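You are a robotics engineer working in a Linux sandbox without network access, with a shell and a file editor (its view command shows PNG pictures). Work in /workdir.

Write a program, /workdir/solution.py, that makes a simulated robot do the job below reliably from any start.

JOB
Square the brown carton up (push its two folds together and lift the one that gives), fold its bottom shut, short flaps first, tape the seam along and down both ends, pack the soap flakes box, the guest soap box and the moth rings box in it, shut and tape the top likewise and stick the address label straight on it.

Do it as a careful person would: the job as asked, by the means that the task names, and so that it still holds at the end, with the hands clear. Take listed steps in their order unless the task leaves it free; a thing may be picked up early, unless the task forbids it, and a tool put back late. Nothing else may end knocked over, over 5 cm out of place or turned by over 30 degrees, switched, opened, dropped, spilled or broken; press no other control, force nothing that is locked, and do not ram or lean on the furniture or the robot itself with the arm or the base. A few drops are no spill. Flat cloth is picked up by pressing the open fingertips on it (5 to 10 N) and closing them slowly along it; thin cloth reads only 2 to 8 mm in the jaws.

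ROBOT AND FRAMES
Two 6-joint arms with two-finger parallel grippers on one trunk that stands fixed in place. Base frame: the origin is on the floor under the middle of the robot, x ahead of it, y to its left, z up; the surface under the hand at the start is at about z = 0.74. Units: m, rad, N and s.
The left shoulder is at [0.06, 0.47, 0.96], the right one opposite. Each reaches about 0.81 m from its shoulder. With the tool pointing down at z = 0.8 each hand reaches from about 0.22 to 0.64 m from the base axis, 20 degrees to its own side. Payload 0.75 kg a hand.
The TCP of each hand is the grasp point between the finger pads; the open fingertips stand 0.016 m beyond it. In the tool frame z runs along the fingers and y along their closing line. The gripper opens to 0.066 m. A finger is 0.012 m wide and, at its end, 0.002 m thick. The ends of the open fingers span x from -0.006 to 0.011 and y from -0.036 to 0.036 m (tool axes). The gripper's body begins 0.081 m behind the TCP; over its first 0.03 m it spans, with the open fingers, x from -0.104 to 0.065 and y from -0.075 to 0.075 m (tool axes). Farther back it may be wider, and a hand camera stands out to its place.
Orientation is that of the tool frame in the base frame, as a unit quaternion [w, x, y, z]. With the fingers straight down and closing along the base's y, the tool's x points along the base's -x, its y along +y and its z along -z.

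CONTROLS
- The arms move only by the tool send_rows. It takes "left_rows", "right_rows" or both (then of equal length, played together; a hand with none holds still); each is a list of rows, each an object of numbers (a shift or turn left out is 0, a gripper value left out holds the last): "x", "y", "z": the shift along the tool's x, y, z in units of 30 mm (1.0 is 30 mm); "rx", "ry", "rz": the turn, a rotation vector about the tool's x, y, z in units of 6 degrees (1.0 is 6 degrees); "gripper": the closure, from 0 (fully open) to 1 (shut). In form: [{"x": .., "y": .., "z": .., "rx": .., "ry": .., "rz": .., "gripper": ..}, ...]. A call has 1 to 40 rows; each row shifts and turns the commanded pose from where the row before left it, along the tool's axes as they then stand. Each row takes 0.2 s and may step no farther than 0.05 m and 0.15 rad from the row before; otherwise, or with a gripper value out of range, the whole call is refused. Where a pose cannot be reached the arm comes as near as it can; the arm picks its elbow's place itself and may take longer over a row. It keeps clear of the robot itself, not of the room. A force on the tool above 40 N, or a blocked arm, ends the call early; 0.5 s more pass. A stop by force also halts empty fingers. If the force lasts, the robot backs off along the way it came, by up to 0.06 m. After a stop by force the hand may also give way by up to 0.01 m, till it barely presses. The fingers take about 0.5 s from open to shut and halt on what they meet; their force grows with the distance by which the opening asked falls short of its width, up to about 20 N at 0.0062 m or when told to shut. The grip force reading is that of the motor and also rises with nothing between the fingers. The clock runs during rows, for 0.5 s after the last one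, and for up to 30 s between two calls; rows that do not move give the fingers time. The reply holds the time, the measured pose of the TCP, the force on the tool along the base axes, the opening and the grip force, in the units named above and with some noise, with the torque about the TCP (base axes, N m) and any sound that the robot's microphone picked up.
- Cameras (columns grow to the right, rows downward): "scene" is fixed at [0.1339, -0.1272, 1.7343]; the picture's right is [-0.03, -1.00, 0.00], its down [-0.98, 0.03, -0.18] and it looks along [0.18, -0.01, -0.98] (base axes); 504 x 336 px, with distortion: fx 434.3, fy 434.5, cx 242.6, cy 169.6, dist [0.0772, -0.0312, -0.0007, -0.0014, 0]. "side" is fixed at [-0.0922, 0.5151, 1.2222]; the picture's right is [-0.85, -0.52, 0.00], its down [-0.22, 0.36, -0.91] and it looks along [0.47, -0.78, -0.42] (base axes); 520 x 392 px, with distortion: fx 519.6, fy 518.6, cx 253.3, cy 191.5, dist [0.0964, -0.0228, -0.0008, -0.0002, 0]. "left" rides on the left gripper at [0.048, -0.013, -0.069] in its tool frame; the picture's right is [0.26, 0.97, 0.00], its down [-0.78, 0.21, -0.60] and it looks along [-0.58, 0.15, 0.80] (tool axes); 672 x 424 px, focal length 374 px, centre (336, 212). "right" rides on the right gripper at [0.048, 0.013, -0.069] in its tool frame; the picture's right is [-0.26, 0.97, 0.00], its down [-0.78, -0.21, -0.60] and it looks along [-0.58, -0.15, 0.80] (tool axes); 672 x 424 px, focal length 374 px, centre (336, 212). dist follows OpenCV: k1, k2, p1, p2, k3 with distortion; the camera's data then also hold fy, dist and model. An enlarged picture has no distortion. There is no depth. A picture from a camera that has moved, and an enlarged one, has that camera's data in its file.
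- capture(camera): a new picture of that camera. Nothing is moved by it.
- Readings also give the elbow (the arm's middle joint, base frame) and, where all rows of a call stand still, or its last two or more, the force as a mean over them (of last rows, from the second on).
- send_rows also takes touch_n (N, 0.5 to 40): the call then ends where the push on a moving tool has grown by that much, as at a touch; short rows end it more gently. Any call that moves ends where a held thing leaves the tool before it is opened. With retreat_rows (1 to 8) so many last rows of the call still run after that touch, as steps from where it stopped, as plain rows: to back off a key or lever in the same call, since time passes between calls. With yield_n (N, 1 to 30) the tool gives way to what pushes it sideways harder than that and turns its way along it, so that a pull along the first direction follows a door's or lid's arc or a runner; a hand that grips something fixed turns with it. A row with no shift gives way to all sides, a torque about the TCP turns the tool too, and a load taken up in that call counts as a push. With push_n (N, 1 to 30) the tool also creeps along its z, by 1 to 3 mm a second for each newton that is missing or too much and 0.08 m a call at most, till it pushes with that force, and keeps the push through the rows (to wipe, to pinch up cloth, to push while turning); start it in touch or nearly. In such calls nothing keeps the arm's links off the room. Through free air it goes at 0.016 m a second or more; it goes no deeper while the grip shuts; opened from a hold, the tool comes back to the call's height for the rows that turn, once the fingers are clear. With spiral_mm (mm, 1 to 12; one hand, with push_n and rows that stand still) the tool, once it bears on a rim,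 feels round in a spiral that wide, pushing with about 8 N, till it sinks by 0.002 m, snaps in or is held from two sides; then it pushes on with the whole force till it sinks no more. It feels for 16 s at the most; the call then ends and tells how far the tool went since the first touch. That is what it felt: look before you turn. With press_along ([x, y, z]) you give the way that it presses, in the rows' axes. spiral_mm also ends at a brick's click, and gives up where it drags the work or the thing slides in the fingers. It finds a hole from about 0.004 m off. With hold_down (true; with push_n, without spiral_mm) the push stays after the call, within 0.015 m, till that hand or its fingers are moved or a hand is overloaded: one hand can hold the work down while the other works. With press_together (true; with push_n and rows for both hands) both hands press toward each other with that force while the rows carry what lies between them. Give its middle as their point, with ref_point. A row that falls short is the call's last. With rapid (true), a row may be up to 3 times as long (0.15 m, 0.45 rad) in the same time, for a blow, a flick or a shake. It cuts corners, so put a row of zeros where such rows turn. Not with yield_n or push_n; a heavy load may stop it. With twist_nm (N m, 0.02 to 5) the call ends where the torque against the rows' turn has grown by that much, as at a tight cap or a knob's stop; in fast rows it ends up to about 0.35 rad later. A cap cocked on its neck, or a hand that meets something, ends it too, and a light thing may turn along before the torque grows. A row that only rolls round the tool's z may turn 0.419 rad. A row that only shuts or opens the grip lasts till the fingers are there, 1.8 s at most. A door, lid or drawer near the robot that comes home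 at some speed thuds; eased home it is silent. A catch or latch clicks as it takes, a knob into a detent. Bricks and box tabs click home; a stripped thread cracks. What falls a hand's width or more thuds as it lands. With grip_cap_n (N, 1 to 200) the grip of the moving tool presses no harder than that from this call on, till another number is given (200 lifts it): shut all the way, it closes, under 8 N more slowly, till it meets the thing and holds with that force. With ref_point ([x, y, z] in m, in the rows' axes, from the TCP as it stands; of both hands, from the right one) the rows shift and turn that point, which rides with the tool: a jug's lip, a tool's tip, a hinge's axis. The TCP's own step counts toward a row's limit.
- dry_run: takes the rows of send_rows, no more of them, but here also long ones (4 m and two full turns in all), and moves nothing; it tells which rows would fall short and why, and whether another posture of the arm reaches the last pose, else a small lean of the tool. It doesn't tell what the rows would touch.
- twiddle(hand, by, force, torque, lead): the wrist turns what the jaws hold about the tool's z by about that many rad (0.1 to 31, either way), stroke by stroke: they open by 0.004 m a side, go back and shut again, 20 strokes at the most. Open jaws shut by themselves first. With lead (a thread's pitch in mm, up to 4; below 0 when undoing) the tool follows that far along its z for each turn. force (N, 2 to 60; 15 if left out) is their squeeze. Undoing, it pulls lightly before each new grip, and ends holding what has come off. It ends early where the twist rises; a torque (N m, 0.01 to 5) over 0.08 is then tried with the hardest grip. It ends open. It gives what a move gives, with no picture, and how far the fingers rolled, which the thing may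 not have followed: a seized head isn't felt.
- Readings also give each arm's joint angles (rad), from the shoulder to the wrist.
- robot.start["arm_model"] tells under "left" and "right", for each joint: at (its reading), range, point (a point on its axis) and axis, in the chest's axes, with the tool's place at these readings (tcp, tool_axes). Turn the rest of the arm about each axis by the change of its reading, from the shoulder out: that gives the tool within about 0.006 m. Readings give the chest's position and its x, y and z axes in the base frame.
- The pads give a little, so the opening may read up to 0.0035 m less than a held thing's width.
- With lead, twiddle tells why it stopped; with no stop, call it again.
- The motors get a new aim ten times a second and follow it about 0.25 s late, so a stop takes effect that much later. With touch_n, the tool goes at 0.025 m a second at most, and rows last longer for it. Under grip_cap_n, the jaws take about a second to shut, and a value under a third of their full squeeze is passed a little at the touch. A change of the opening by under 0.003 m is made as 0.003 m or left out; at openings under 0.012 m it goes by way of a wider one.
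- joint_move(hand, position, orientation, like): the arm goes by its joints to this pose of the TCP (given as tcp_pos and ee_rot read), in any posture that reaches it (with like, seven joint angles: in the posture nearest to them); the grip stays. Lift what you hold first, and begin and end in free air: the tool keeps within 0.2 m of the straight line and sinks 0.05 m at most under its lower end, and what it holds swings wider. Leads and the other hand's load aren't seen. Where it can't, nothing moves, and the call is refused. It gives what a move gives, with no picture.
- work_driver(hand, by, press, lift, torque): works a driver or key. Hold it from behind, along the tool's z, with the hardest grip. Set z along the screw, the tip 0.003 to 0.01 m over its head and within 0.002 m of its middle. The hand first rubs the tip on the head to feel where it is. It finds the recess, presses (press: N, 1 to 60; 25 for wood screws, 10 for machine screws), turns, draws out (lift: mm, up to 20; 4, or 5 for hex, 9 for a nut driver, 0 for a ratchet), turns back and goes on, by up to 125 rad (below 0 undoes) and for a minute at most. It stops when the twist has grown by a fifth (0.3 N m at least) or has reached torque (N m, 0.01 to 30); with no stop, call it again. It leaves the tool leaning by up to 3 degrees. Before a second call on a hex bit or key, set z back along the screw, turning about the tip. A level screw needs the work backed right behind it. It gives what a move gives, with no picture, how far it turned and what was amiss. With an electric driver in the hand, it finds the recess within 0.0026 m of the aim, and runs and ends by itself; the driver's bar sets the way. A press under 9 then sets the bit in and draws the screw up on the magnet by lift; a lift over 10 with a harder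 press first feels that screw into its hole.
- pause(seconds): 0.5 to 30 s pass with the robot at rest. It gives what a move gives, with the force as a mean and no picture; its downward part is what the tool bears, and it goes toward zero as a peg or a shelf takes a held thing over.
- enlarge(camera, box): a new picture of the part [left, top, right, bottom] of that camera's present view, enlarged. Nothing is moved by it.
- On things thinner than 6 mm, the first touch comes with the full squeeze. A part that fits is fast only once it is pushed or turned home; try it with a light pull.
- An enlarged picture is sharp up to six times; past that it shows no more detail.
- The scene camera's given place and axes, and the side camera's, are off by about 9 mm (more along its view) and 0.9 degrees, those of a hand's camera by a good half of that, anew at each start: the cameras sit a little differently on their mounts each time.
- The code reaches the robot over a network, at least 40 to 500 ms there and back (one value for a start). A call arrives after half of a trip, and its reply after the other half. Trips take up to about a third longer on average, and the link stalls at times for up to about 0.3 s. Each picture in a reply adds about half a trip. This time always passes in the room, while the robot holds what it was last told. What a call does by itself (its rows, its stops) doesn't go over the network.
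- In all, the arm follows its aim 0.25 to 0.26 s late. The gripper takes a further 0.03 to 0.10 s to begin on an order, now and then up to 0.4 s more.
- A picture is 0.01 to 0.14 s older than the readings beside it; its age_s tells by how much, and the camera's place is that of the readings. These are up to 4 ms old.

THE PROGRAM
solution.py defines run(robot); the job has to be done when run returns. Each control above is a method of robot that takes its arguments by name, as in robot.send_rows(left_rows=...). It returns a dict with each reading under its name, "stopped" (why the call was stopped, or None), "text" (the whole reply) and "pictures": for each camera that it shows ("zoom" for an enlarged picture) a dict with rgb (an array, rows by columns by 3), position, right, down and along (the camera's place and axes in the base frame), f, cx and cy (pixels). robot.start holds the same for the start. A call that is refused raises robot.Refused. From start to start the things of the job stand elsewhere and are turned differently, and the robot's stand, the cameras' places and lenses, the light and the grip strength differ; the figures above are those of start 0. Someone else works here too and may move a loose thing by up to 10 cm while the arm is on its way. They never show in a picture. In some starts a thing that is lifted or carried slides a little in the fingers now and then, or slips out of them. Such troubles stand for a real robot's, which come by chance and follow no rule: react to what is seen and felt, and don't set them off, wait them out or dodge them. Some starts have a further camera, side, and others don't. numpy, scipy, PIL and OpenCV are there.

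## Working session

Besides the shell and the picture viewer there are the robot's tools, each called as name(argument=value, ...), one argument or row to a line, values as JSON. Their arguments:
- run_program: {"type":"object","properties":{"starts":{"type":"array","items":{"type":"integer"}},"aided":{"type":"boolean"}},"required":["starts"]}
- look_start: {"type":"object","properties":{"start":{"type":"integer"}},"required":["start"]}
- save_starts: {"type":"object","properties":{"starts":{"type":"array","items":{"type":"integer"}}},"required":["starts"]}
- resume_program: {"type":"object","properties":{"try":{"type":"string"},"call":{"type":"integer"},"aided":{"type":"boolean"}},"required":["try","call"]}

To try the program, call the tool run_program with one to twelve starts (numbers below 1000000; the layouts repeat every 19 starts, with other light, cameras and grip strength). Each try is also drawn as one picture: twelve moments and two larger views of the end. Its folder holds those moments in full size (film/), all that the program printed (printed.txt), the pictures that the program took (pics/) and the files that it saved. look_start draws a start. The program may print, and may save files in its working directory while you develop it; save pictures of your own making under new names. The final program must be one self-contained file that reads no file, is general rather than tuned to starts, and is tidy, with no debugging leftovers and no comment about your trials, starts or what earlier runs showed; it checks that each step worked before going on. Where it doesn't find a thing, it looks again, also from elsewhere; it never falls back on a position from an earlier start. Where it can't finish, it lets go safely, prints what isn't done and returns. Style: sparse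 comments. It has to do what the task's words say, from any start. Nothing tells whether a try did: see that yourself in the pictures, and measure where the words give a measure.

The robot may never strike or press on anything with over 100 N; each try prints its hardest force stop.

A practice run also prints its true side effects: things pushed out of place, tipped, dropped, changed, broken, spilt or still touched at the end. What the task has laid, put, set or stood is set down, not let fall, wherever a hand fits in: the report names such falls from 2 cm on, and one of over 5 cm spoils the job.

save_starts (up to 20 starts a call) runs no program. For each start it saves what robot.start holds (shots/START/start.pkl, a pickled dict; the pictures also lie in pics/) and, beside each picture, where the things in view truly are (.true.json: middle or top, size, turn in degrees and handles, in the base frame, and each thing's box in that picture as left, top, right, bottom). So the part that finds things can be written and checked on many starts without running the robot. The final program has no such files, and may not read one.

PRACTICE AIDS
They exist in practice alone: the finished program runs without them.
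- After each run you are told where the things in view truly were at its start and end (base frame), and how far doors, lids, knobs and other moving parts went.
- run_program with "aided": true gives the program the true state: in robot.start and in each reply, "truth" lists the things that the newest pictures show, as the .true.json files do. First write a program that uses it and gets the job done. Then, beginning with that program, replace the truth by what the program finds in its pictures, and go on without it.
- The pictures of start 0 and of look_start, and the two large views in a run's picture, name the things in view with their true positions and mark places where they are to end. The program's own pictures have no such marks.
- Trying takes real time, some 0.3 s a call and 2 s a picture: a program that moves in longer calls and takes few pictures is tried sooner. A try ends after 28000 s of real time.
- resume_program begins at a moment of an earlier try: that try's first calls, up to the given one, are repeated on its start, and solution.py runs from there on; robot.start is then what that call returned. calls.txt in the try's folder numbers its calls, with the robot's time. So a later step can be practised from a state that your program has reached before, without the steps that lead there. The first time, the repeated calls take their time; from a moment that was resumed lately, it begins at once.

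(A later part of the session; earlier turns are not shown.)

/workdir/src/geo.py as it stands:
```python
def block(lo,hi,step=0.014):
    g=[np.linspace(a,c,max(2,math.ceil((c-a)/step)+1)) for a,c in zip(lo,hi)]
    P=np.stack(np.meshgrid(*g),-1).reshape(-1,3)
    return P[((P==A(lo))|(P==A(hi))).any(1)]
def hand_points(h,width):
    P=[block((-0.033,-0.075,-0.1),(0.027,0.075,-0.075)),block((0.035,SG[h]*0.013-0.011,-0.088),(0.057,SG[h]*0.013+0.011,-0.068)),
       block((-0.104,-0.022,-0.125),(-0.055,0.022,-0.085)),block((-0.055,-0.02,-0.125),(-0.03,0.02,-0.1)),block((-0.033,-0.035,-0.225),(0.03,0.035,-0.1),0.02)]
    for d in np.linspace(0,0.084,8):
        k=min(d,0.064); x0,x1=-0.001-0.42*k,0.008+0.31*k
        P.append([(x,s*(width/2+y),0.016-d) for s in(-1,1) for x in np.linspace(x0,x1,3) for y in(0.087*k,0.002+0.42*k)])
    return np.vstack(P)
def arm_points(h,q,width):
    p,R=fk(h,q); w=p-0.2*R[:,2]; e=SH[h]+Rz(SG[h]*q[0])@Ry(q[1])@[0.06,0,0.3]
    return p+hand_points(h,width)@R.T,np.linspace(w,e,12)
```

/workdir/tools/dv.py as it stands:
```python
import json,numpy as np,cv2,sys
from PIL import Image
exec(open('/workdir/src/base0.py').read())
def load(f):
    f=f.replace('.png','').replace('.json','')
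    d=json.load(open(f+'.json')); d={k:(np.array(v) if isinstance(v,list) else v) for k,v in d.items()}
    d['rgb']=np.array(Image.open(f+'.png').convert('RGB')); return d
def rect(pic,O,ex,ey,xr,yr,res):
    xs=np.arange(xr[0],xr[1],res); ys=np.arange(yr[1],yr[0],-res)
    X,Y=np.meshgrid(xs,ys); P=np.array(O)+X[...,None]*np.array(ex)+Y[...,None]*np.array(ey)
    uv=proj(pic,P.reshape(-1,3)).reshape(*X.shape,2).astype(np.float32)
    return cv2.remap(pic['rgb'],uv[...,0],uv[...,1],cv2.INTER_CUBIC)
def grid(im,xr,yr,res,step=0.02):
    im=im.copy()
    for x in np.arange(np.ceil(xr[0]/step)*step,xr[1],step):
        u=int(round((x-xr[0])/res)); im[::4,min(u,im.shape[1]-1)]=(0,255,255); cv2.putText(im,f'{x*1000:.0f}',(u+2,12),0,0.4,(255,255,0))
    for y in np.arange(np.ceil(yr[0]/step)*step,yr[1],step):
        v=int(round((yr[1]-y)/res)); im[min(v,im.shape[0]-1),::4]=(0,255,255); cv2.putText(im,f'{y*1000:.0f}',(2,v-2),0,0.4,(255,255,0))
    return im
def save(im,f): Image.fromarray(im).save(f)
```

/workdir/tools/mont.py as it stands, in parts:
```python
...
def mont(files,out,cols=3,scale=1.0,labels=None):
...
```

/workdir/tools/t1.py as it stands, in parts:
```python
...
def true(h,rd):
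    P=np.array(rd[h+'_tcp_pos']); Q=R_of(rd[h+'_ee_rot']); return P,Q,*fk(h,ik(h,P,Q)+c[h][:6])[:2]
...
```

```bash
cd /workdir && for r in 042 064 070; do echo "#### $r"; sed -n '/^def run/,$p' runs/${r}_start6/solution.py | grep -v '^RESUME' | cut -c1-400; done; cat tools/fake.py tools/mk.py tools/b.sh tools/show.sh
```

```text
#### 042
def run(robot):
    b=Bot(robot,CAL)
    b.cap('scene'); O,Q=cframe(b); ex,ey=Q[:,0],Q[:,1]
    look_=lambda t,c=('side',): st(b,t,c,O+Q@[0.0,-0.03,0.07],0.2)
    if STAGE=='slid':
        L,R=square(b,O,Q)
        As=np.linspace(32,90,15)[1:]
        b.play({'left':[L(a) for a in As],'right':[R(a,-0.005,-np.interp(a,[50,90],[0,0.008])) for a in As]}); b.rep('left'); b.rep('right'); look_('90')
        b.move(left=L(90,0.03,0.02),step=0.008); b.rep('right'); look_('alone'); b.mark('held')
    pass
    def F(a,off=0,r=0.06):
        psi=np.interp(a,[0,100],[0,30]); z=Q@[cos(psi),sin(psi),-0.2]
        return tip(O+Q@[-0.1035+r*sin(a)-(0.003+off)*cos(a),-0.05-r*cos(a)-(0.003+off)*sin(a),0.1],frame_x(z,-Z))
    b.move(left=L(60,0.08,0.1),grips={'left':1}); b.goto('left',F(0,0.08),F(0),F(50),F(100)); b.move(left=F(0),step=0.01); look_('at')
    a0=0
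    for a1 in(45,85,100):
        b.play({'left':[F(a) for a in np.linspace(a0,a1,2+(a1-a0)//8)[1:]]}); a0=a1; b.rep('left'); look_(f'f{a1}')
    b.mark('folded')
    b.play({'left':[F(a) for a in np.linspace(100,0,12)[1:]]}); look_('back')
    b.by('right',0.03*Z,step=0.005); look_('free')
#### 064
def run(robot):
    b=Bot(robot,CAL); lin=lambda a,c,n: np.linspace(a,c,n+1)[1:]; ip=np.interp
    O,Q=A([0.318,-0.112,0.912]),rot(Z,-90); ex,ey=Q[:,0],Q[:,1]; P=lambda x,y,z: O+Q@[x,y,z]; WALLS[:]=O,Q
    def look_(t,c=('scene',),x=0):
        b.rep('right',t); st(b,t,c,P(x,0,0.0),0.14); gun(b,t,0)
    def H(x,z,az,lean=45): M=rot(Z,az); return tip(P(x,0,z),frame(-Z*cos(lean)+M@ex*sin(lean),M@ey))
    def G(x,z,phi,a,press,give=6.2):
        n=-ex*cos(a)+Z*sin(a); return gun_pose(b,P(x,0,z)+n*(0.0125-press),phi,ex,give)
    b.mem['give']=6
    if STAGE=='moved':
        b.move(right=G(0.12,0.1,45,90,0,0))
        b.goto('left',H(-0.1,0.12,0,42),H(-0.08,0,0,42)); b.move(left=H(-0.08,0.055,0,42)); b.move(left=H(-0.08,-0.012,0,42),step=0.008); b.rep('left')
        b.move(right=G(-0.02,0.015,45,90,0,0),step=0.025); b.move(right=G(-0.02,0.0015,45,90,0.012),step=0.006)
        b.play({'right':[G(x,0.0015,ip(x,[0.03,0.108],[45,60]),90,0.012) for x in lin(-0.02,0.108,14)]}); b.mark('end')
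        b.move(right=G(0.122,0.004,65,135,0,4),step=0.008); b.move(right=G(0.118,-0.014,78,180,0,3),step=0.01); look_('out',('side',),0.1)
        b.move(right=G(0.108,-0.01,78,180,0.008,3),step=0.004); look_('land',('side',),0.1)
        b.move(right=G(0.108,-0.04,78,180,0.008,3),step=0.006); look_('down',('side',),0.1)
        b.move(right=G(0.16,-0.02,60,180,0,0),step=0.015); b.move(right=G(0.2,0.05,35,180,0,0),step=0.015); look_('away',('side',),0.05)
        b.move(left=H(-0.1,0.05,0,42),step=0.015); b.mark('tacked')
    O=A([0.319,-0.109,0.912])
    N=lambda z,d=0: shift(H(-0.035,z,80,47),(-0.05-d)*ey)
    def W(z,phi,a,press,give=6.2,x=-0.108):
        n=-ex*cos(a)+Z*sin(a); return gun_pose(b,P(x,0,z)+n*(0.0125-press),phi,rot(Z,-5*cos(a))@ex,give)
    b.move(left=shift(H(-0.12,0.06,60),-0.15*ey)); b.move(left=N(0.05,0.05)); b.move(left=N(0.02)); b.move(left=N(-0.025),step=0.006); b.rep('left')
    b.move(right=G(0.0,0.04,30,90,0,0)); b.move(right=G(-0.135,0.03,28,0,0,0)); b.move(right=W(-0.04,17,0,0,0,-0.118),step=0.02)
    b.move(right=W(-0.04,16,0,0.018),step=0.006); look_('wall',x=-0.05)
    b.play({'right':[W(z,ip(z,[-0.04,0],[16,21]),0,0.018) for z in lin(-0.04,0,8)]}); look_('up',x=-0.05)
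    b.play({'right':[W(0.0015,21,a,ip(a,[0,90],[0.018,0.01])) for a in lin(0,90,8)]}); look_('edge',x=-0.05)
    b.play({'right':[G(x,0.0015,ip(x,[-0.108,0],[21,30]),90,0.012) for x in lin(-0.108,0,12)]}); look_('end')
    b.move(right=G(0.1,0.08,40,90,0,0),step=0.015); look_('away',('side','scene'))
    b.move(left=N(0.06,0.03),step=0.015); b.jmove(left=look('left',P(-0.28,-0.03,0.06),P(-0.108,0,-0.02),-Z)); b.cap('left'); b.mark('taped')
#### 070
def run(robot):
    b=Bot(robot,CAL); L=A([0.513,0.165,0.815]); v=rot(Z,4)@X; w=np.cross(Z,v)
    def lab(t,c='side',r=0.11):
        p,R=b.pose('left'); b.zat(c,p+R[:,2]*0.04,r); b.cap('left'); b.rep('left',t); print(b.truth['address label'])
    def G(P,v,pitch,back=0,yaw=-25,s=1):
        z=rot(Z,yaw)@(v*cos(pitch)-Z*sin(pitch)); R=frame(z,s*Z); return tip(P-back*z,R)
    P=L-0.042*v+0.005*w
    s=pick(b,'left',[(s,[G(P,v,12,0.05,s=s),G(P,v,12,s=s),G(A([0.316,-0.08,0.93]),-Y,28,s=s)]) for s in(1,-1)]); print(s)
    b.by('left',0.1*Z-0.04*X); b.goto('left',up(G(P,v,12,0.06,s=s),0.06),G(P,v,12,s=s),G(A([0.316,-0.08,0.93]),-Y,28,s=s)); b.move(left=G(P,v,12,0.04,s=s),grips={'left':0.6}); b.move(left=G(P,v,12,s=s),step=0.01); lab('at')
    b.grip('left',1); lab('pinched'); b.move(left=up(G(P,v,12,0.03,s=s),0.03),step=0.008); lab('pulled'); b.move(left=up(G(P,v,12,0.05,s=s),0.17)); lab('lifted'); b.mark('held')
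    P=A([0.316,-0.124+0.042,0.914])
    b.move(left=up(G(P,-Y,28,s=s),0.09)); lab('over')
    for z in(0.045,0.025,0.008):
        b.move(left=up(G(P,-Y,28,s=s),z),step=0.006); lab(str(z))
    b.mark('low')
# offline kinematic dry run of solution.py: fake.py [run:tag]   (truth frozen at what the resume state / start 6 holds)
import sys,os,pickle,numpy as np,traceback
from scipy.spatial import cKDTree
os.chdir('/workdir'); G={'__name__':'x'}; src=open('solution.py').read(); geo=open('src/geo.py').read(); os.makedirs('/tmp/fake',exist_ok=True); os.chdir('/tmp/fake')
exec(compile(src,'solution.py','exec'),G)
if 'arm_points' not in G: exec(geo,G)
globals().update({k:v for k,v in G.items() if k[0]!='_'})
class Fake:
    class Refused(Exception): pass
    def __init__(s):
        s.w={'left':.066,'right':.066}; s.seen=set(); s.tr=[]
        if RESUME: n,d,T=pickle.loads(RESUME); s.q={h:d['qg'][h]-A(CAL[h][:6]) for h in SH}; s.c=dict(d['cmd']); s.w.update(d['mem'].get('w',{}))
        else:
            S=pickle.load(open('/workdir/shots/6/start.pkl','rb')); s.q={h:q6(S[h+'_joint angles']) for h in SH}; s.c={h:fk(h,s.q[h]) for h in SH}
            import json,glob
            for f in glob.glob('/workdir/shots/6/**/*.true.json',recursive=True):
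                d=json.load(open(f)); s.tr+=d if isinstance(d,list) else d['things']
        s.start=s.reply()
    def reply(s):
        r={'text':'','stopped':None,'clock':0,'truth':s.tr}
        pic=dict(position=A([0,0,2.]),right=X,down=Y,along=-Z,f=400,cx=200,cy=200,rgb=np.zeros((336,504,3),np.uint8)); r['pictures']={c:pic for c in('scene','side','left','right','zoom')}
        for h in SH:
            p,R=fk(h,s.q[h]); r.update({h+'_tcp_pos':p,h+'_ee_rot':quat(R),h+'_joint angles':list(np.insert(s.q[h],2,0)),h+'_wrist_force':[0,0,0],h+'_mean force':[0,0,0],h+'_moment':[0,0,0],h+'_width':s.w[h],h+'_grasp_force':0})
        return r
    def check(s):
        line=[f.lineno for f in traceback.extract_stack() if f.filename=='solution.py' and f.name not in('f','play','move','by','grip','goto','jmove','<lambda>')][-1]
        qt={h:G['BOT'].qg[h] if 0 else s.q[h]+A(CAL[h][:6]) for h in SH}; P={h:arm_points(h,qt[h],s.w[h]) for h in SH}
        if 'gun' in G['BOT'].mem and 'gun_points' in G: p,R=fk('right',qt['right']); P['right']=(np.vstack([P['right'][0],p+gun_points(G['BOT'])@R.T]),P['right'][1])
        loc=lambda h,p,q=qt: ((p-fk(h,q[h])[0])@fk(h,q[h])[1]*1000).round(0)
        def say(k,v,info=''): 
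            if (line,k) not in s.seen or v<s.low[line,k]-0.003: s.seen.add((line,k)); s.__dict__.setdefault('low',{})[line,k]=v; W[line,k]=v,info
        T=cKDTree(P['left'][0]); d=min(T.query(P['right'][0])[0].min(),T.query(P['right'][1])[0].min()-.04,cKDTree(P['right'][0]).query(P['left'][1])[0].min()-.04)
        if d<0.025: dd,ii=T.query(P['right'][0]); j=dd.argmin(); say('hands',d,f"L{loc('left',P['left'][0][ii[j]])} R{loc('right',P['right'][0][j])}")
        for h in SH:
            p=arm_points(h,s.q[h],s.w[h])[0]; k=np.maximum(p[:,0]-0.175,p[:,2]-0.832).min()
            if k<0.012: say(h+' keepout',k,str(loc(h,p[np.maximum(p[:,0]-0.175,p[:,2]-0.832).argmin()],s.q)))
            p=P[h][0]; far=np.linalg.norm(p-fk(h,qt[h])[0],axis=1)>0.055
            if p[far,2].min()<0.748: say(h+' table',p[far,2].min()-0.74)
            if WALLS:
                far[len(hand_points(h,0.01)):]=False; d=np.abs((p[far]-WALLS[0]+0.048*Z)@WALLS[1])-[0.108,0.078,0.048]; d=(np.linalg.norm(np.maximum(d,0),axis=1)+np.minimum(d.max(1),0)).min()
                if d<0.008: say(h+' walls',d)
            m=min((s.q[h]-LO).min(),(HI-s.q[h]).min())
            if m<0.06: say(h+' limit',m)
    def send_rows(s,left_rows=(),right_rows=(),**kw):
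        for i in range(max(len(left_rows),len(right_rows))):
            for h,rows in(('left',left_rows),('right',right_rows)):
                if rows:
                    r=rows[i]; p,R=s.c[h]; s.c[h]=p+R@A([r['x'],r['y'],r['z']])*.03,R@Ro.from_rotvec(np.radians(6*A([r['rx'],r['ry'],r['rz']]))).as_matrix()
                    q=ik_near(h,*s.c[h],s.q[h]); assert q is not None,'reach'; s.q[h]=q-sag(q)
                    if 'gripper' in r: s.w[h]=.066*(1-r['gripper'])
            s.check()
        return s.reply()
    def joint_move(s,hand,position,orientation,like):
        s.c[hand]=A(position),R_of(orientation); q=ik_near(hand,*s.c[hand],q6(like)); q0=s.q[hand]
        for t in np.linspace(0,1,10): s.q[hand]=q0+(q-sag(q)-q0)*t; s.check() if 'BOT' in G else 0
        return s.reply()
    def __getattr__(s,k):
        if k in('pause','capture','enlarge'): return lambda **kw: s.reply()
        raise AttributeError(k)
W={}; G['print']=lambda *a,**k:None
try: G['run'](Fake()); print('fake ok')
except Exception as e: print('FAKE FAIL',[ (f.lineno,f.line[:90]) for f in traceback.extract_tb(e.__traceback__) if f.filename=='solution.py'][:2],repr(e)[:200])
L=src.split('\n')
for (l,k),(v,i) in W.items(): print(f'{k} {v*1000:.0f} {i} @{l}: {L[l-1].strip()[:70]}')
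import sys,json,pickle,glob,os
# mk.py start[:run:tag] files...
a=sys.argv[1].split(':'); os.chdir('/workdir'); R=None
if len(a)>1:
    d=glob.glob(f'runs/{int(a[1]):03d}_*')[0]; s=pickle.load(open(d+'/states.pkl','rb'))[a[2]]; R=pickle.dumps(s); print('resume',os.path.basename(d),s[0])
open('solution.py','w').write(open('src/lib.py').read()+f"CAL={json.load(open('cal_dev.json'))[a[0]]}\nRESUME={R!r}\nSTAGE={(a[2] if R else None)!r}\n"+''.join(open(f).read() for f in sys.argv[2:]))
#!/bin/bash
cd /workdir; python3 tools/mk.py "$@" && python3 tools/fake.py
#!/bin/bash
# show.sh cols scale [pattern] [rundir]
cd /workdir; rm -f view/a.png; R=${4:-$(tools/last.sh)}; python3 tools/mont.py view/a.png $1 $2 $(ls $R/pics/*.png | grep -v /000_ | grep -E "${3:-.}")
```

```bash
cd /workdir && cat tools/ba.py tools/kfit.py; cat cal_dev.json; ls shots/6 shots/6/pics; python3 -c "
import json
d=json.load(open('shots/6/pics/000_scene.true.json'))
print(json.dumps(d)[:6000])"
```

```text
exec(open('/workdir/tools/dv.py').read())
from scipy.optimize import least_squares
import scipy.sparse as sp, scipy.sparse.linalg as spl, time
def norm_xy(pic,uv):
    x=(uv[:,0]-pic['cx'])/pic['f']; y=(uv[:,1]-pic['cy'])/pic.get('fy',pic['f'])
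    if 'dist' in pic:
        K=np.eye(3); return cv2.undistortPoints(np.column_stack([x,y])[:,None].astype(np.float64),K,np.array(pic['dist'],float))[:,0]
    return np.column_stack([x,y])
def camR(p):
    u,_,v=np.linalg.svd(np.column_stack([p['right'],p['down'],p['along']])); return u@v
def feats(pic):
    g=cv2.cvtColor(pic['rgb'],cv2.COLOR_RGB2GRAY)
    k,d=cv2.SIFT_create(1500,contrastThreshold=0.02).detectAndCompute(g,None)
    uv=np.array([a.pt for a in k])+0.25; d=np.sqrt(d/(d.sum(1,keepdims=True)+1e-6))
    return norm_xy(pic,uv),d.astype(np.float32)
def tri(Cs,Ds):
    A=np.zeros((3,3)); b=np.zeros(3)
    for c,d in zip(Cs,Ds):
        M=np.eye(3)-np.outer(d,d); A+=M; b+=M@c
    return np.linalg.solve(A+1e-9*np.eye(3),b)
def tracks(pics):
    F=[feats(p) for p in pics]; par={}
    def find(a):
        while par.setdefault(a,a)!=a: par[a]=par[par[a]]; a=par[a]
        return a
    rays=[]
    for p,(x,d) in zip(pics,F):
        r=np.column_stack([x,np.ones(len(x))])@camR(p).T; rays.append(r/np.linalg.norm(r,axis=1,keepdims=True))
    for i in range(len(pics)):
        for j in range(i):
            base=pics[j]['position']-pics[i]['position']
            S=F[i][1]@F[j][1].T; o=np.argsort(-S,axis=1)[:,:2]; a=np.arange(len(S))
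            d1=np.sqrt(np.maximum(0,2-2*S[a,o[:,0]])); d2=np.sqrt(np.maximum(0,2-2*S[a,o[:,1]]))
            ok=(d1<0.8*d2)&(np.argmax(S,axis=0)[o[:,0]]==a); a=a[ok]; c=o[ok,0]
            if len(a)<12 or np.linalg.norm(base)<0.01: continue
            u,v=rays[i][a],rays[j][c]; uv=(u*v).sum(1); den=1-uv**2+1e-9
            s=((u@base)-uv*(v@base))/den; t=(uv*(u@base)-(v@base))/den
            P=pics[i]['position']+s[:,None]*u; Q=pics[j]['position']+t[:,None]*v
            ok=(s>0.12)&(t>0.12)&(np.linalg.norm(P-Q,axis=1)<0.1*np.minimum(s,t)+0.02)&(abs(P[:,2]-0.85)<0.22)&(P[:,0]>0.15)&(P[:,0]<0.95)
            a,c=a[ok],c[ok]
            if len(a)<12: continue
            E,m=cv2.findEssentialMat(F[i][0][a],F[j][0][c],np.eye(3),cv2.RANSAC,0.999,1.0/374)
            if m is None or m.sum()<12: continue
            for x,y in zip(a[m[:,0]>0],c[m[:,0]>0]): par[find((i,x))]=find((j,y))
    G={}
    for k in list(par): G.setdefault(find(k),[]).append(k)
    obs=[];X=[]
    for g in G.values():
        if len(g)<3 or len({i for i,_ in g})<len(g): continue
        P=tri([pics[i]['position'] for i,_ in g],[rays[i][x] for i,x in g])
        if not(0.65<P[2]<1.1): continue
        for i,x in g: obs.append((i,len(X),*F[i][0][x]))
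        X.append(P)
    return np.array(obs),np.array(X)
def skew(v):
    S=np.zeros((len(v),3,3)); S[:,0,1]=-v[:,2];S[:,0,2]=v[:,1];S[:,1,0]=v[:,2];S[:,1,2]=-v[:,0];S[:,2,0]=-v[:,1];S[:,2,1]=v[:,0]; return S
def ba(pics,cid,obs,X):
    n=max(cid)+1; first=[cid.index(k) for k in range(n)]
    C=np.array([pics[i]['position'] for i in first]); R=np.array([camR(pics[i]) for i in first]); C0=C.copy(); R0=R.copy()
    ci=np.array(cid)[obs[:,0].astype(int)]; pi=obs[:,1].astype(int); f=np.array([min(p['f'],900) for p in pics])[obs[:,0].astype(int)]; m=len(obs)
    for it in range(45):
        d=X[pi]-C[ci]; c=np.einsum('nij,ni->nj',R[ci],d); r=(c[:,:2]/c[:,2:]-obs[:,2:])*f[:,None]; e=np.linalg.norm(r,axis=1)
        k=max(0.7,30*0.8**it); w=1/np.sqrt(1+(e/k)**2)**(1 if it<25 else 2)
        Jc=np.zeros((m,2,3)); Jc[:,0,0]=Jc[:,1,1]=1/c[:,2]; Jc[:,:,2]=-c[:,:2]/c[:,2:]**2; Jc*=(f*w)[:,None,None]
        JX=Jc@R[ci].transpose(0,2,1); J=np.concatenate([-JX,JX@skew(d),JX],axis=2)
        cols=np.concatenate([ci[:,None]*6+np.arange(6),6*n+pi[:,None]*3+np.arange(3)],axis=1)
        A=sp.csr_matrix((J.ravel(),(np.repeat(np.arange(2*m),9),np.repeat(cols,2,axis=0).ravel())),shape=(2*m,6*n+X.size))
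        pw=np.r_[np.tile([1/0.02]*3+[1/0.1]*3,n),np.full(X.size,10.)]**2
        pr=np.r_[np.column_stack([C-C0,Ro.from_matrix(R@R0.transpose(0,2,1)).as_rotvec()]).ravel(),np.zeros(X.size)]
        dx=spl.spsolve((A.T@A+sp.diags(pw)).tocsc(),-A.T@(r*w[:,None]).ravel()-pw*pr)
        dc=dx[:6*n].reshape(n,6); C+=dc[:,:3]; R=Ro.from_rotvec(dc[:,3:]).as_matrix()@R; X=X+dx[6*n:].reshape(-1,3)
    print('median',np.median(e),'in',(e<1.5).mean(),'per cam',[int(((ci==k)&(e<1.5)).sum()) for k in range(n)])
    return C,R,X,[int(((ci==k)&(e<1.5)).sum()) for k in range(n)]
if __name__=='__main__':
    log,truth=pickle.load(open(sys.argv[1]+'/cal.pkl','rb'))
    pics=[l[2] for l in log]; cid=[0]*6+list(range(1,len(pics)-5))
    t=time.time(); obs,X=tracks(pics); print(len(obs),len(X),time.time()-t)
    C,R,X,N=ba(pics,cid,obs,X)
    pickle.dump((C,R,X,N,cid),open(sys.argv[1]+'/ba.pkl','wb'))
    for k in range(len(C)):
        p=pics[cid.index(k)]; print(k,log[cid.index(k)][0],N[k],((C[k]-p['position'])*1000).round(1),np.degrees(Ro.from_matrix(R[k]@camR(p).T).as_rotvec()).round(1),np.degrees(Ro.from_matrix(camR(p).T@R[k]).as_rotvec()).round(1))
exec(open('/workdir/tools/ba.py').read().split("if __name__")[0])
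def chain(h,q):
    g=SG[h]; A=Rz(g*q[0])@Ry(q[1]); e=SH[h]+A@[0.06,0,0.3]; B=A@Ry(q[2]); w=e+0.3*B[:,2]
    B2=B@Rz(g*q[3]); R=B2@Ry(q[4])@Rz(g*q[5])
    ax=[np.array([0,0,g*1.]),A[:,1],A[:,1],g*B[:,2],B2[:,1],g*R[:,2]]; pt=[SH[h],SH[h],e,w,w,w]
    ms=[(0.8,(SH[h]+0.3*(A@[0,0,1])*0.7),1),(0.32,e+0.105*B[:,2],2),(0.41,e+0.25*B[:,2],3),(0.115,w+0.042*R[:,2],4),(0.55,w+0.08*R[:,2]-0.012*R[:,0],5)]
    tau=np.array([sum(np.cross(c-pt[j],[0,0,-9.81*m])@ax[j] for m,c,k in ms if k>=j) for j in range(6)])
    return w+0.2*R[:,2],R,tau
def fit(run,use):
    log,truth=pickle.load(open(run+'/cal.pkl','rb')); C,R,X,N,cid=pickle.load(open(run+'/ba.pkl','rb'))
    D=[]
    for k in range(1,len(C)):
        h,rd,p=log[cid.index(k)]
        if N[k]<60: continue
        q=q6(rd[h+'_joint angles']); P=np.array(rd[h+'_tcp_pos']); Q=R_of(rd[h+'_ee_rot'])
        qq=ik(h,P,Q); 
        D.append((h,qq,Q.T@(p['position']-P),Q.T@camR(p),C[k],R[k],chain(h,qq)[2],q))
    def res(x,full=False):
        G=Ro.from_rotvec(x[:3]).as_matrix(); out=[]
        for h,q,t,M,c,r,tau,_ in D:
            y=x[7:31] if h=='left' else x[31:55]
            dq=y[:6]+y[12:18]*tau*use[0]+y[18:24]*np.tanh(tau/0.03)*use[1]
            P,Q,_=chain(h,q+dq); cp=P+Q@(t+y[6:9]); cR=Q@Ro.from_rotvec(y[9:12]).as_matrix()@M
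            c0=np.array([0.4,0,0.9]); c2=c0+G@(c-c0)*(1+x[6])+x[3:6]
            out.append(np.r_[(c2-cp)/0.0007,Ro.from_matrix(G@r@cR.T).as_rotvec()/0.002])
        if full: return np.array(out)
        pr=np.r_[[0.05]*6,[0.004]*3,[0.008]*3,[0.01,0.01,0.01,0.03,0.03,0.05],[0.01]*6]
        return np.r_[np.ravel(out),x[7:31]/pr,x[31:55]/pr]
    s=least_squares(res,np.zeros(55),loss='soft_l1',f_scale=2); x=s.x; o=res(x,True)
    print(run,use,'cost',s.cost,'rms mm',(o[:,:3].std(0)*0.7).round(2),'deg',np.degrees(o[:,3:].std(0)*0.002).round(2),'gauge',np.degrees(x[:3]).round(2),x[3:7])
    for h,y in (('left',x[7:31]),('right',x[31:55])):
        print(' ',h,'off',np.degrees(y[:6]).round(2),'mount',(y[6:9]*1000).round(1),np.degrees(y[9:12]).round(2),'flex',np.degrees(y[12:18]).round(2),'play',np.degrees(y[18:]).round(2))
    return x,D,o,X
if __name__=='__main__':
  for run in sys.argv[1:]:
    for use in ((0,0),(1,0),(0,1),(1,1)): x,D,o,X=fit(run,use)
    print(np.array([d[6] for d in D]).std(0),np.array([d[6] for d in D]).mean(0), np.abs(np.array([d[1]-d[7] for d in D])).max(0))
{"6": {"left": [0.00267, -0.00206, 0.00296, -0.00235, -0.00105, 0.01925, -0.00253, -0.00174, 0.00033, -0.00112, 0.00262, -1e-05], "right": [-0.01755, -0.00714, 0.00875, 0.04692, 0.00816, 0.07488, 0.00358, -0.00333, -0.00545, -0.00903, 0.0092, 0.00236]}, "15": {"left": [0.00045, 0.00393, -0.00138, 1e-05, -0.00607, -0.01325, -0.00565, 0.00261, -4e-05, 0.00271, -0.00059, 9e-05], "right": [-0.01846, -0.00363, 4e-05, 0.04935, -0.00036, 0.00971, 0.00311, -0.00107, -0.00566, 0.00124, 0.00251, 0.00065]}}shots/6:
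pics
start.pkl

shots/6/pics:
000_left.json
000_left.png
000_left.true.json
000_right.json
000_right.png
000_right.true.json
000_scene.json
000_scene.png
000_scene.true.json
000_side.json
000_side.png
000_side.true.json
{"time_s": 0.0, "things": [{"name": "brown carton", "centre": [0.375, -0.055, 0.742], "size": [0.21, 0.096, 0.004], "yaw": -94.0, "tilt": 0, "foot_top_z": [0.74, 0.743]}, {"name": "soap flakes box", "centre": [0.381, 0.119, 0.77], "size": [0.05, 0.085, 0.06], "yaw": -148.0, "tilt": 0, "foot_top_z": [0.74, 0.8], "box": [169, 168, 212, 210]}, {"name": "brown carton inside", "top": [0.333, -0.052, 0.818], "size": [0.198, 0.138], "yaw": -94.0}, {"name": "guest soap box", "centre": [0.365, 0.24, 0.76], "size": [0.045, 0.075, 0.04], "yaw": 172.0, "tilt": 0, "foot_top_z": [0.74, 0.78], "box": [124, 193, 161, 215]}, {"name": "moth rings box", "centre": [0.243, 0.165, 0.771], "size": [0.048, 0.048, 0.062], "yaw": -102.0, "tilt": 0, "foot_top_z": [0.74, 0.802], "box": [165, 237, 191, 261]}, {"name": "address label", "centre": [0.513, 0.165, 0.815], "size": [0.076, 0.114, 0.0], "yaw": -86.0, "tilt": 0, "foot_top_z": [0.814, 0.816], "box": [146, 111, 182, 152]}, {"name": "brown carton left wall", "centre": [0.377, -0.025, 0.748], "moves": "turns", "axis": [-1.0, 0.07, 0.0], "pivot": [0.372, -0.1, 0.749], "now": 2.0, "shut_open": [90.0, 0.0], "box": [218, 164, 281, 205]}, {"name": "brown carton left bottom flap", "centre": [0.295, -0.02, 0.748], "handles": [[0.264, -0.042, 0.749]], "moves": "turns", "axis": [-0.07, -1.0, 0.03], "pivot": [0.333, -0.022, 0.748], "now": 0.0, "shut_open": [90.0, 0.0], "box": [222, 198, 283, 235]}, {"name": "brown carton front bottom flap", "centre": [0.289, -0.05, 0.742], "handles": [[0.262, -0.014, 0.742]], "moves": "turns", "axis": [0.07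, 1.0, 0.0], "pivot": [0.327, -0.052, 0.742], "now": 0.0, "shut_open": [90.0, 0.0], "box": [225, 201, 308, 237]}, {"name": "brown carton back wall", "centre": [0.366, -0.205, 0.751], "moves": "turns", "axis": [-1.0, 0.07, 0.0], "pivot": [0.359, -0.31, 0.749], "now": 178.0, "shut_open": [90.0, 0.0], "box": [277, 161, 366, 201]}, {"name": "brown carton left top flap", "centre": [0.46, -0.031, 0.748], "handles": [[0.489, -0.033, 0.748]], "moves": "turns", "axis": [0.07, 1.0, -0.03], "pivot": [0.422, -0.028, 0.748], "now": 0.0, "shut_open": [90.0, 0.0], "box": [217, 139, 274, 170]}, {"name": "brown carton back bottom flap", "centre": [0.279, -0.199, 0.751], "handles": [[0.247, -0.231, 0.751]], "moves": "turns", "axis": [-0.07, -1.0, 0.0], "pivot": [0.317, -0.202, 0.751], "now": 0.0, "shut_open": [90.0, 0.0], "box": [283, 192, 371, 230]}, {"name": "brown carton front top flap", "centre": [0.462, -0.061, 0.742], "handles": [[0.491, -0.063, 0.742]], "moves": "turns", "axis": [-0.07, -1.0, 0.0], "pivot": [0.423, -0.058, 0.742], "now": 0.0, "shut_open": [90.0, 0.0]}, {"name": "brown carton right wall", "centre": [0.364, -0.235, 0.744], "moves": "turns", "axis": [-1.0, 0.07, 0.0], "pivot": [0.368, -0.16, 0.743], "now": 2.0, "shut_open": [90.0, 0.0]}, {"name": "brown carton back top flap", "centre": [0.452, -0.211, 0.751], "handles": [[0.481, -0.213, 0.751]], "moves": "turns", "axis": [0.07, 1.0, 0.0], "pivot": [0.414, -0.208, 0.751], "now": 0.0, "shut_open": [90.0, 0.0], "box": [297, 127, 355, 148]}, {"name": "brown carton right bottom flap", "centre": [0.281, -0.229, 0.744], "handles": [[0.253, -0.204, 0.744]], "moves": "turns", "axis": [0.07, 1.0, -0.03], "pivot": [0.319, -0.232, 0.744], "now": -0.0, "shut_open": [90.0, 0.0]}]}
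```

View /workdir/start0/pics/000_scene.png

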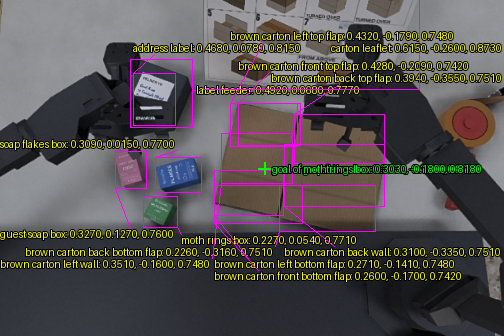

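```bash
cd /workdir && cat tools/lay.py tools/mont.py; python3 tools/lay.py; ls runs | tail -5; ls runs/064_start6
```

```text
import json,glob,numpy as np,cv2,pickle
tiles=[]
for s in range(19):
    T={}
    for f in glob.glob(f'shots/{s}/**/*.true.json',recursive=True):
        d=json.load(open(f)); d=d if isinstance(d,list) else d.get('things',d)
        for t in d: T[t['name']]=t
    im=np.full((200,330,3),255,np.uint8)
    px=lambda p:(int(150-p[1]*220),int(200-(p[0]-0.05)*220*1.2/1.2))
    def rect(c,yaw,x0,x1,y0,y1,col):
        a=np.radians(yaw);Q=np.array([[np.cos(a),-np.sin(a)],[np.sin(a),np.cos(a)]])
        cv2.polylines(im,[np.array([px(np.array(c[:2])+Q@v) for v in((x0,y0),(x1,y0),(x1,y1),(x0,y1))])],True,col,1)
    o=[]
    for n,t in T.items():
        if n=='brown carton': rect(t['centre'],t['yaw'],-.105,.255,-.125,.125,(0,80,160))
        elif n.startswith('brown'): continue
        else: rect(t['centre'],t['yaw'],-t['size'][0]/2,t['size'][0]/2,-t['size'][1]/2,t['size'][1]/2,(0,0,255) if 'gun' in n else (0,0,0))
        if n in('brown carton','red tape gun','label feeder','carton leaflet','address label'): o.append(f"{n.split()[-1]} {t['centre'][0]:.2f},{t['centre'][1]:.2f},{t['yaw']:.0f}")
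    cv2.line(im,px((.175,.7)),px((.175,-.8)),(150,150,150)); cv2.line(im,px((.1,0)),px((.8,0)),(220,220,220))
    cv2.putText(im,str(s),(5,15),0,0.5,(0,0,0)); tiles.append(im); print(s,' | '.join(sorted(o)))
tiles.append(tiles[0]*0+255)
cv2.imwrite('view/a.png',np.vstack([np.hstack(tiles[i:i+4]) for i in range(0,20,4)]))
import sys
from PIL import Image, ImageDraw
def mont(files,out,cols=3,scale=1.0,labels=None):
    ims=[Image.open(f).convert('RGB') if isinstance(f,str) else Image.fromarray(f) for f in files]
    ims=[i.resize((int(i.width*scale),int(i.height*scale)),Image.LANCZOS) for i in ims]
    w=max(i.width for i in ims);h=max(i.height for i in ims)
    rows=(len(ims)+cols-1)//cols
    M=Image.new('RGB',(w*cols,h*rows))
    d=ImageDraw.Draw(M)
    for k,i in enumerate(ims):
        M.paste(i,((k%cols)*w,(k//cols)*h))
        t=labels[k] if labels else (files[k][-28:] if isinstance(files[k],str) else str(k))
        d.text(((k%cols)*w+3,(k//cols)*h+2),t,fill=(255,255,0))
    M.save(out)
if __name__=='__main__':
    mont(sys.argv[4:],sys.argv[1],int(sys.argv[2]),float(sys.argv[3]))
0 carton 0.34,-0.19,-103 | feeder 0.49,0.07,-112 | label 0.47,0.08,-112 | leaflet 0.61,-0.26,-97
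1 carton 0.42,-0.17,-107 | label 0.60,0.12,-106
2 feeder 0.57,0.15,-90 | label 0.54,0.15,-90
3 feeder 0.50,0.23,-116 | label 0.47,0.24,-116
4 feeder 0.56,0.13,-102 | label 0.53,0.13,-102
5 carton 0.29,-0.08,-76 | feeder 0.51,0.17,-85 | label 0.49,0.17,-85 | leaflet 0.58,-0.13,-89
6 carton 0.38,-0.06,-94 | label 0.51,0.17,-86
7 carton 0.42,-0.25,-97 | feeder 0.56,0.02,-71 | label 0.54,0.01,-71
8 carton 0.39,-0.20,-90 | feeder 0.52,0.06,-90 | label 0.49,0.06,-90
9 carton 0.35,-0.13,-93 | label 0.49,0.11,-75 | leaflet 0.59,-0.22,-85
10 carton 0.42,-0.12,-118 | label 0.52,0.18,-98 | leaflet 0.69,-0.18,-93
11 carton 0.47,0.02,-83 | feeder 0.63,0.22,-94 | label 0.61,0.23,-94 | leaflet 0.75,-0.11,-101
12 carton 0.48,-0.18,-82 | feeder 0.58,0.16,-76 | label 0.55,0.15,-76
13 carton 0.40,-0.29,-105 | feeder 0.57,0.03,-94 | gun 0.40,-0.65,-21 | label 0.55,0.03,-94
14 carton 0.40,-0.06,-70 | label 0.55,0.15,-93
15 carton 0.43,-0.08,-91 | label 0.55,0.18,-94
16 feeder 0.55,0.06,-90 | label 0.52,0.06,-90
17 feeder 0.50,0.16,-75 | label 0.47,0.15,-75
18 carton 0.48,-0.07,-92 | label 0.56,0.18,-95
067_start6
068_start6
069_start6
070_start6
071_start6
calls.txt
film
film.png
log.pkl
pics
printed.txt
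solution.py
states.pkl
texts.txt
```

View /workdir/view/a.png

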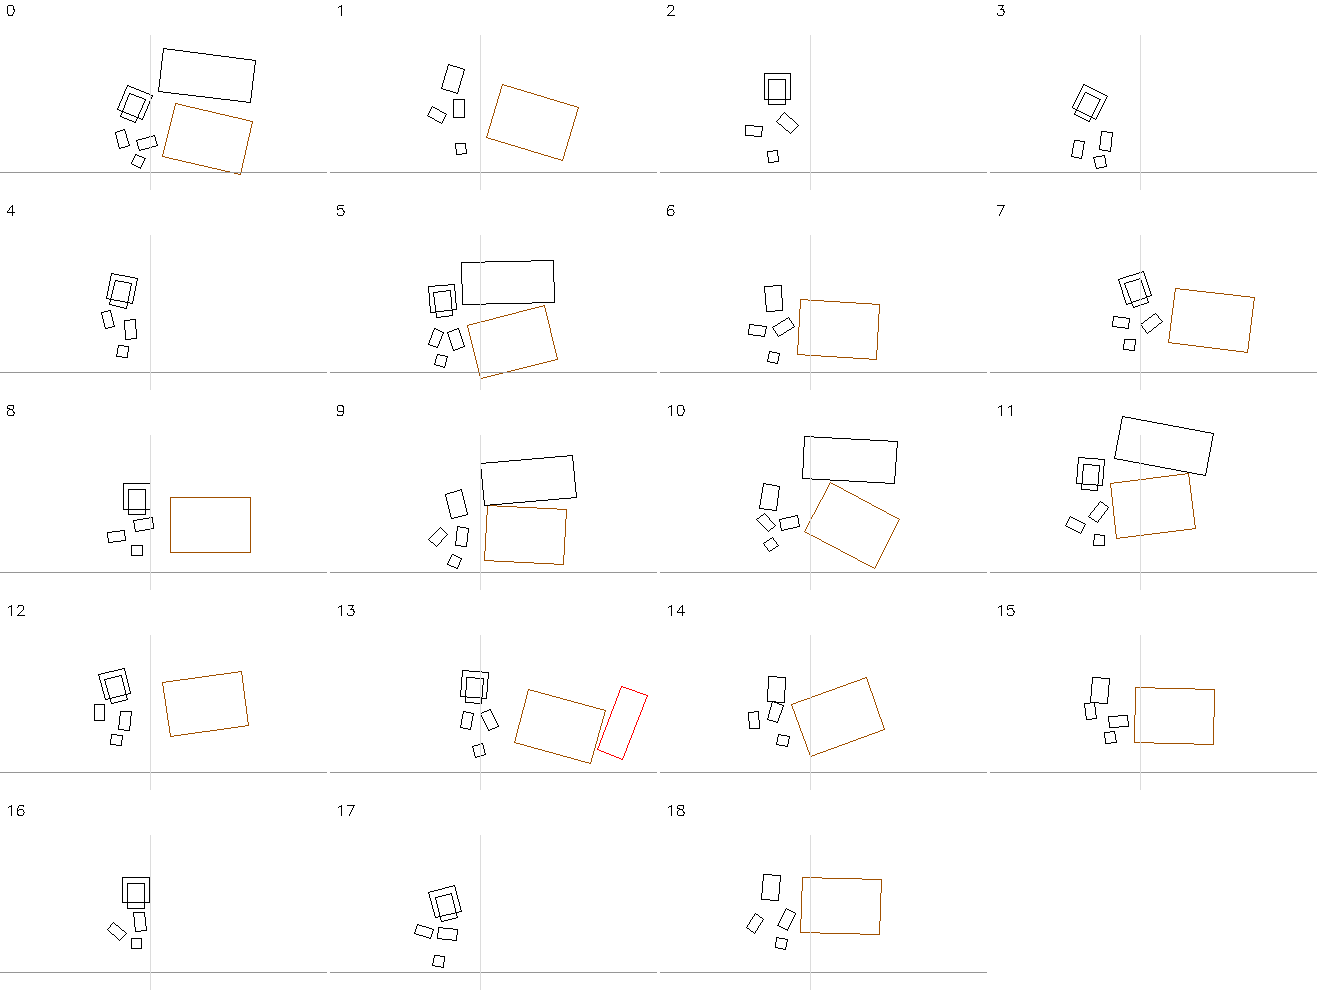

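```bash
cd /workdir && python3 - <<'E'
import sys
sys.path.insert(0,'tools')
from mont import mont
mont([f'shots/{s}/pics/000_scene.png' for s in range(19)],'view/b.png',4,0.9,[str(s) for s in range(19)])
E
```

```text
(no output)
```

View /workdir/view/b.png

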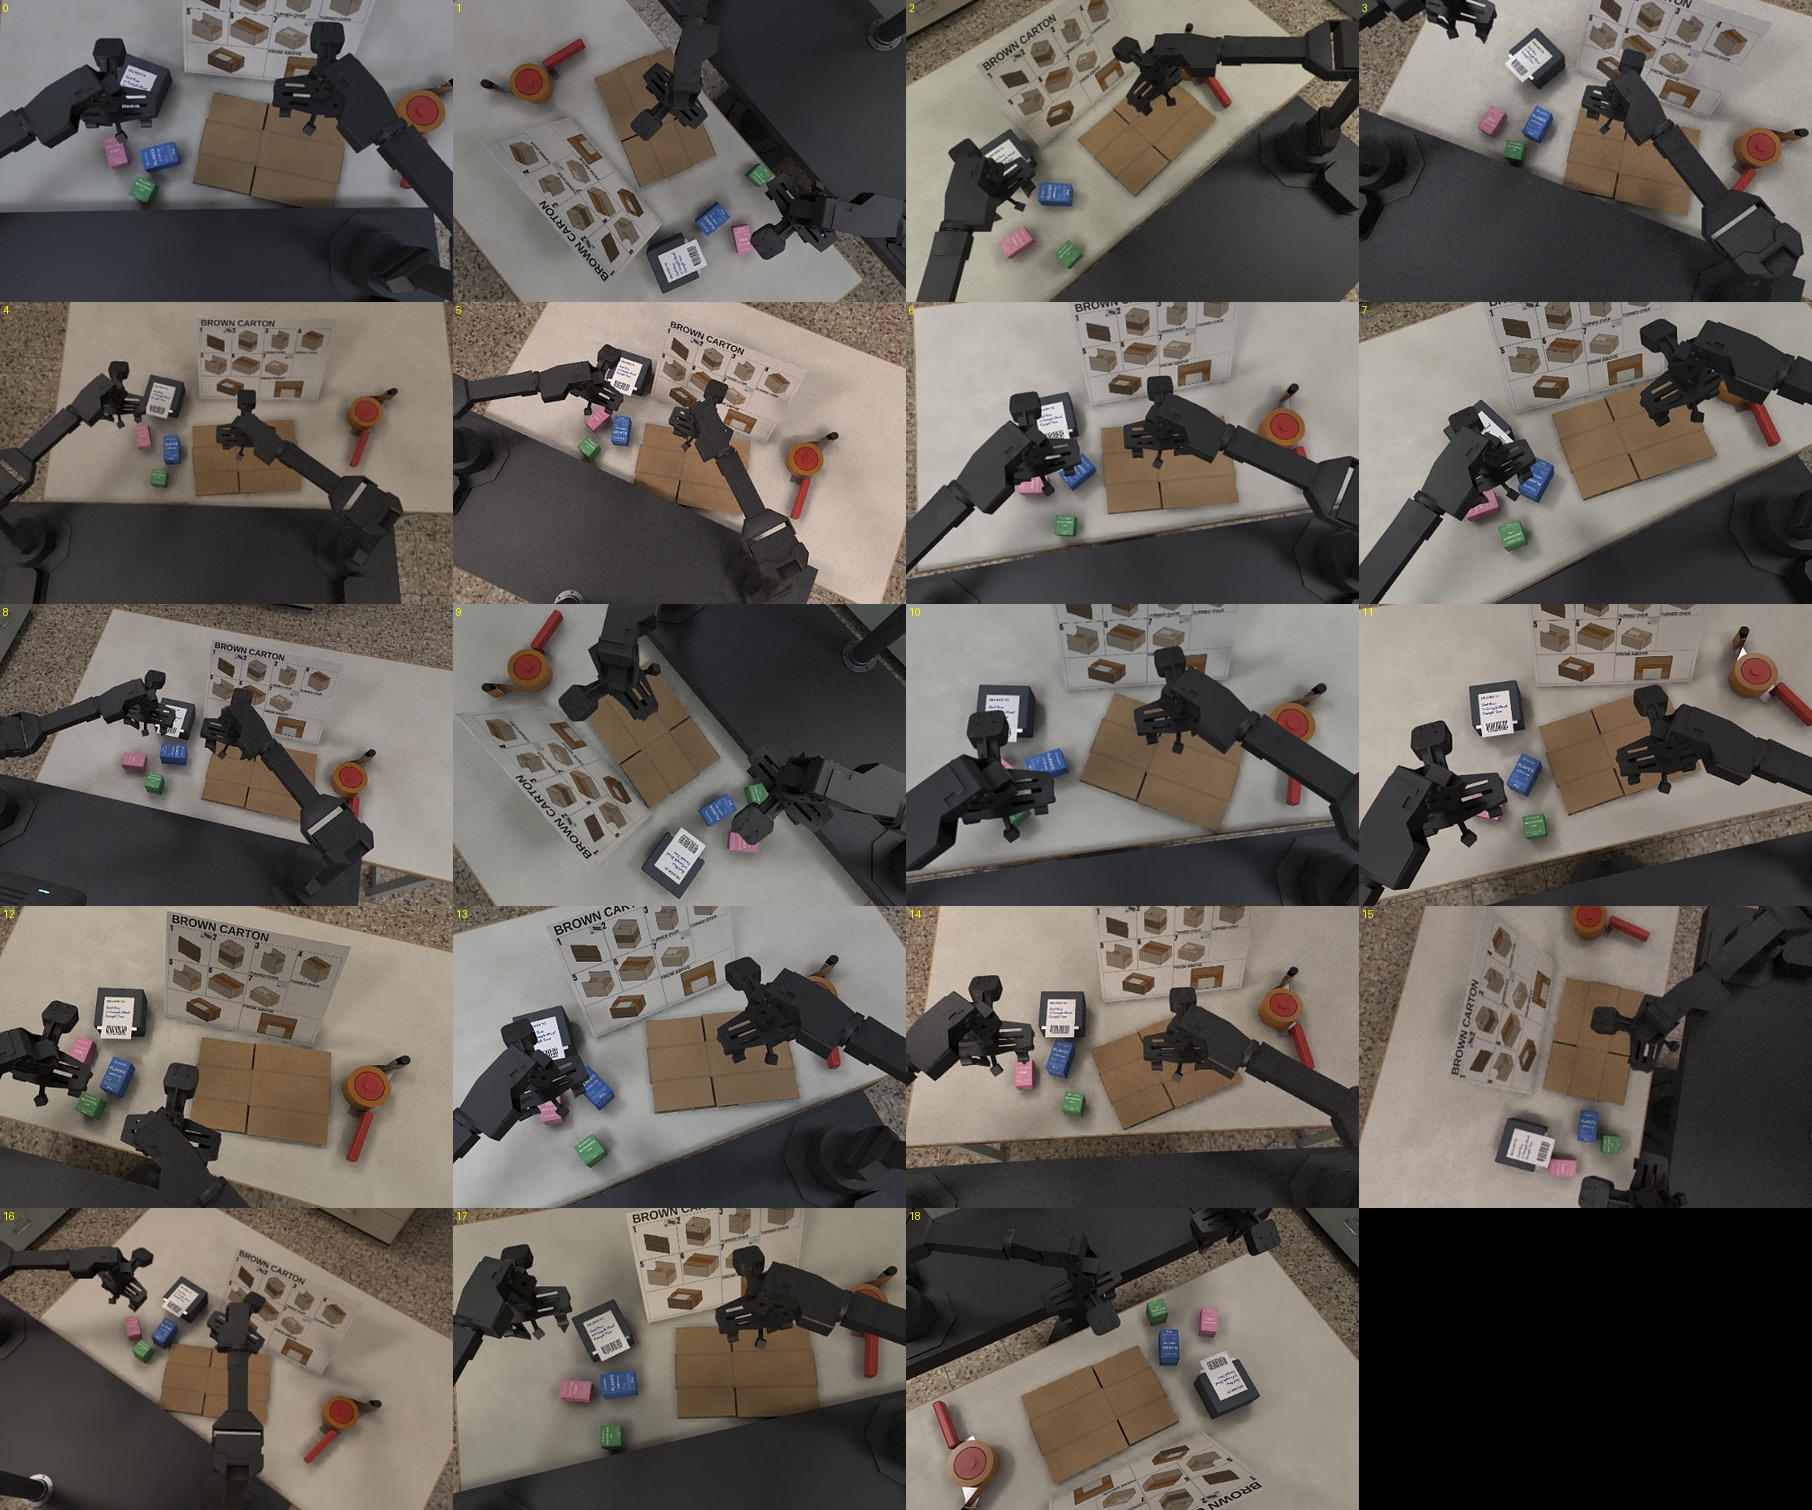

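```bash
cd /workdir && for r in runs/*; do a=$(stat -c %Y $r/calls.txt 2>/dev/null); echo "$r $(date -u -d @$a +%H:%M:%S) $(wc -l < $r/calls.txt) $(tail -1 $r/calls.txt | cut -c1-60)"; done 2>/dev/null | awk 'NR<12 || NR>52'; sed -n 100,135p runs/064_start6/calls.txt | cut -c1-120
```

```text
runs/002_start12 00:00:00 11 11 2.7 s capture
runs/003_start12 00:00:00 26 26 31.0 s capture
runs/004_start5 00:00:00 7 7 7.5 s capture
runs/005_start5 00:00:00 18 18 21.0 s joint_move
runs/006_start4 00:00:00 35 35 31.6 s capture
runs/007_start15 00:00:00 105 105 125.2 s joint_move
runs/007_start6 00:00:00 105 105 119.0 s joint_move
runs/008_start15 00:00:00 10 10 14.0 s enlarge
runs/009_start6 00:00:00 23 23 21.2 s capture
runs/010_start6 00:00:00 31 31 29.2 s capture
runs/011_start6 00:00:00 51 51 47.8 s enlarge
runs/049_start6 00:00:00 141 141 208.6 s pause
runs/050_start6 00:00:00 145 145 216.2 s pause
runs/051_start6 00:00:00 148 148 219.6 s pause
runs/052_start6 00:00:00 148 148 218.4 s pause
runs/053_start6 00:00:00 156 156 225.7 s pause
runs/054_start6 00:00:00 163 163 235.1 s pause
runs/055_start6 00:00:00 168 168 241.2 s pause
runs/056_start6 00:00:00 176 176 248.3 s pause
runs/057_start6 00:00:00 196 196 278.9 s pause
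runs/058_start6 00:00:00 229 229 318.4 s pause
runs/059_start6 00:00:00 279 279 365.4 s capture
runs/060_start6 00:00:00 210 210 308.2 s pause
runs/061_start6 00:00:00 240 240 349.7 s pause
runs/062_start6 00:00:00 262 262 368.5 s pause
runs/063_start6 00:00:00 312 312 438.4 s pause
runs/064_start6 00:00:00 272 272 401.0 s pause
runs/065_start6 00:00:00 247 247 362.6 s pause
runs/066_start6 00:00:00 311 311 458.0 s pause
runs/067_start6 00:00:00 400 400 606.0 s pause
runs/068_start6 00:00:00 466 466 693.2 s pause
runs/069_start6 00:00:00 301 301 432.1 s pause
runs/070_start6 00:00:00 331 331 461.1 s pause
runs/071_start6 00:00:00 364 364 499.3 s enlarge
100 154.3 s pause
101 154.4 s capture
102 156.3 s joint_move
103 158.9 s joint_move
104 160.6 s send_rows
105 162.8 s send_rows
106 162.9 s capture
107 163.1 s enlarge
108 164.3 s pause
109 166.0 s send_rows
110 169.2 s send_rows
111 169.3 s enlarge
112 170.5 s pause
113 172.3 s send_rows
114 174.4 s send_rows
115 174.6 s enlarge
116 175.8 s pause
117 177.6 s send_rows
118 177.7 s enlarge
119 178.9 s pause
120 180.0 s pause
121 180.1 s capture
122 181.6 s send_rows
123 183.5 s joint_move
124 185.3 s send_rows
125 189.3 s send_rows
126 189.4 s capture
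127 189.7 s enlarge
128 190.8 s pause
129 192.6 s send_rows
130 192.7 s enlarge
131 193.9 s pause
132 195.1 s send_rows
133 195.2 s enlarge
134 196.4 s pause
135 198.0 s send_rows
```

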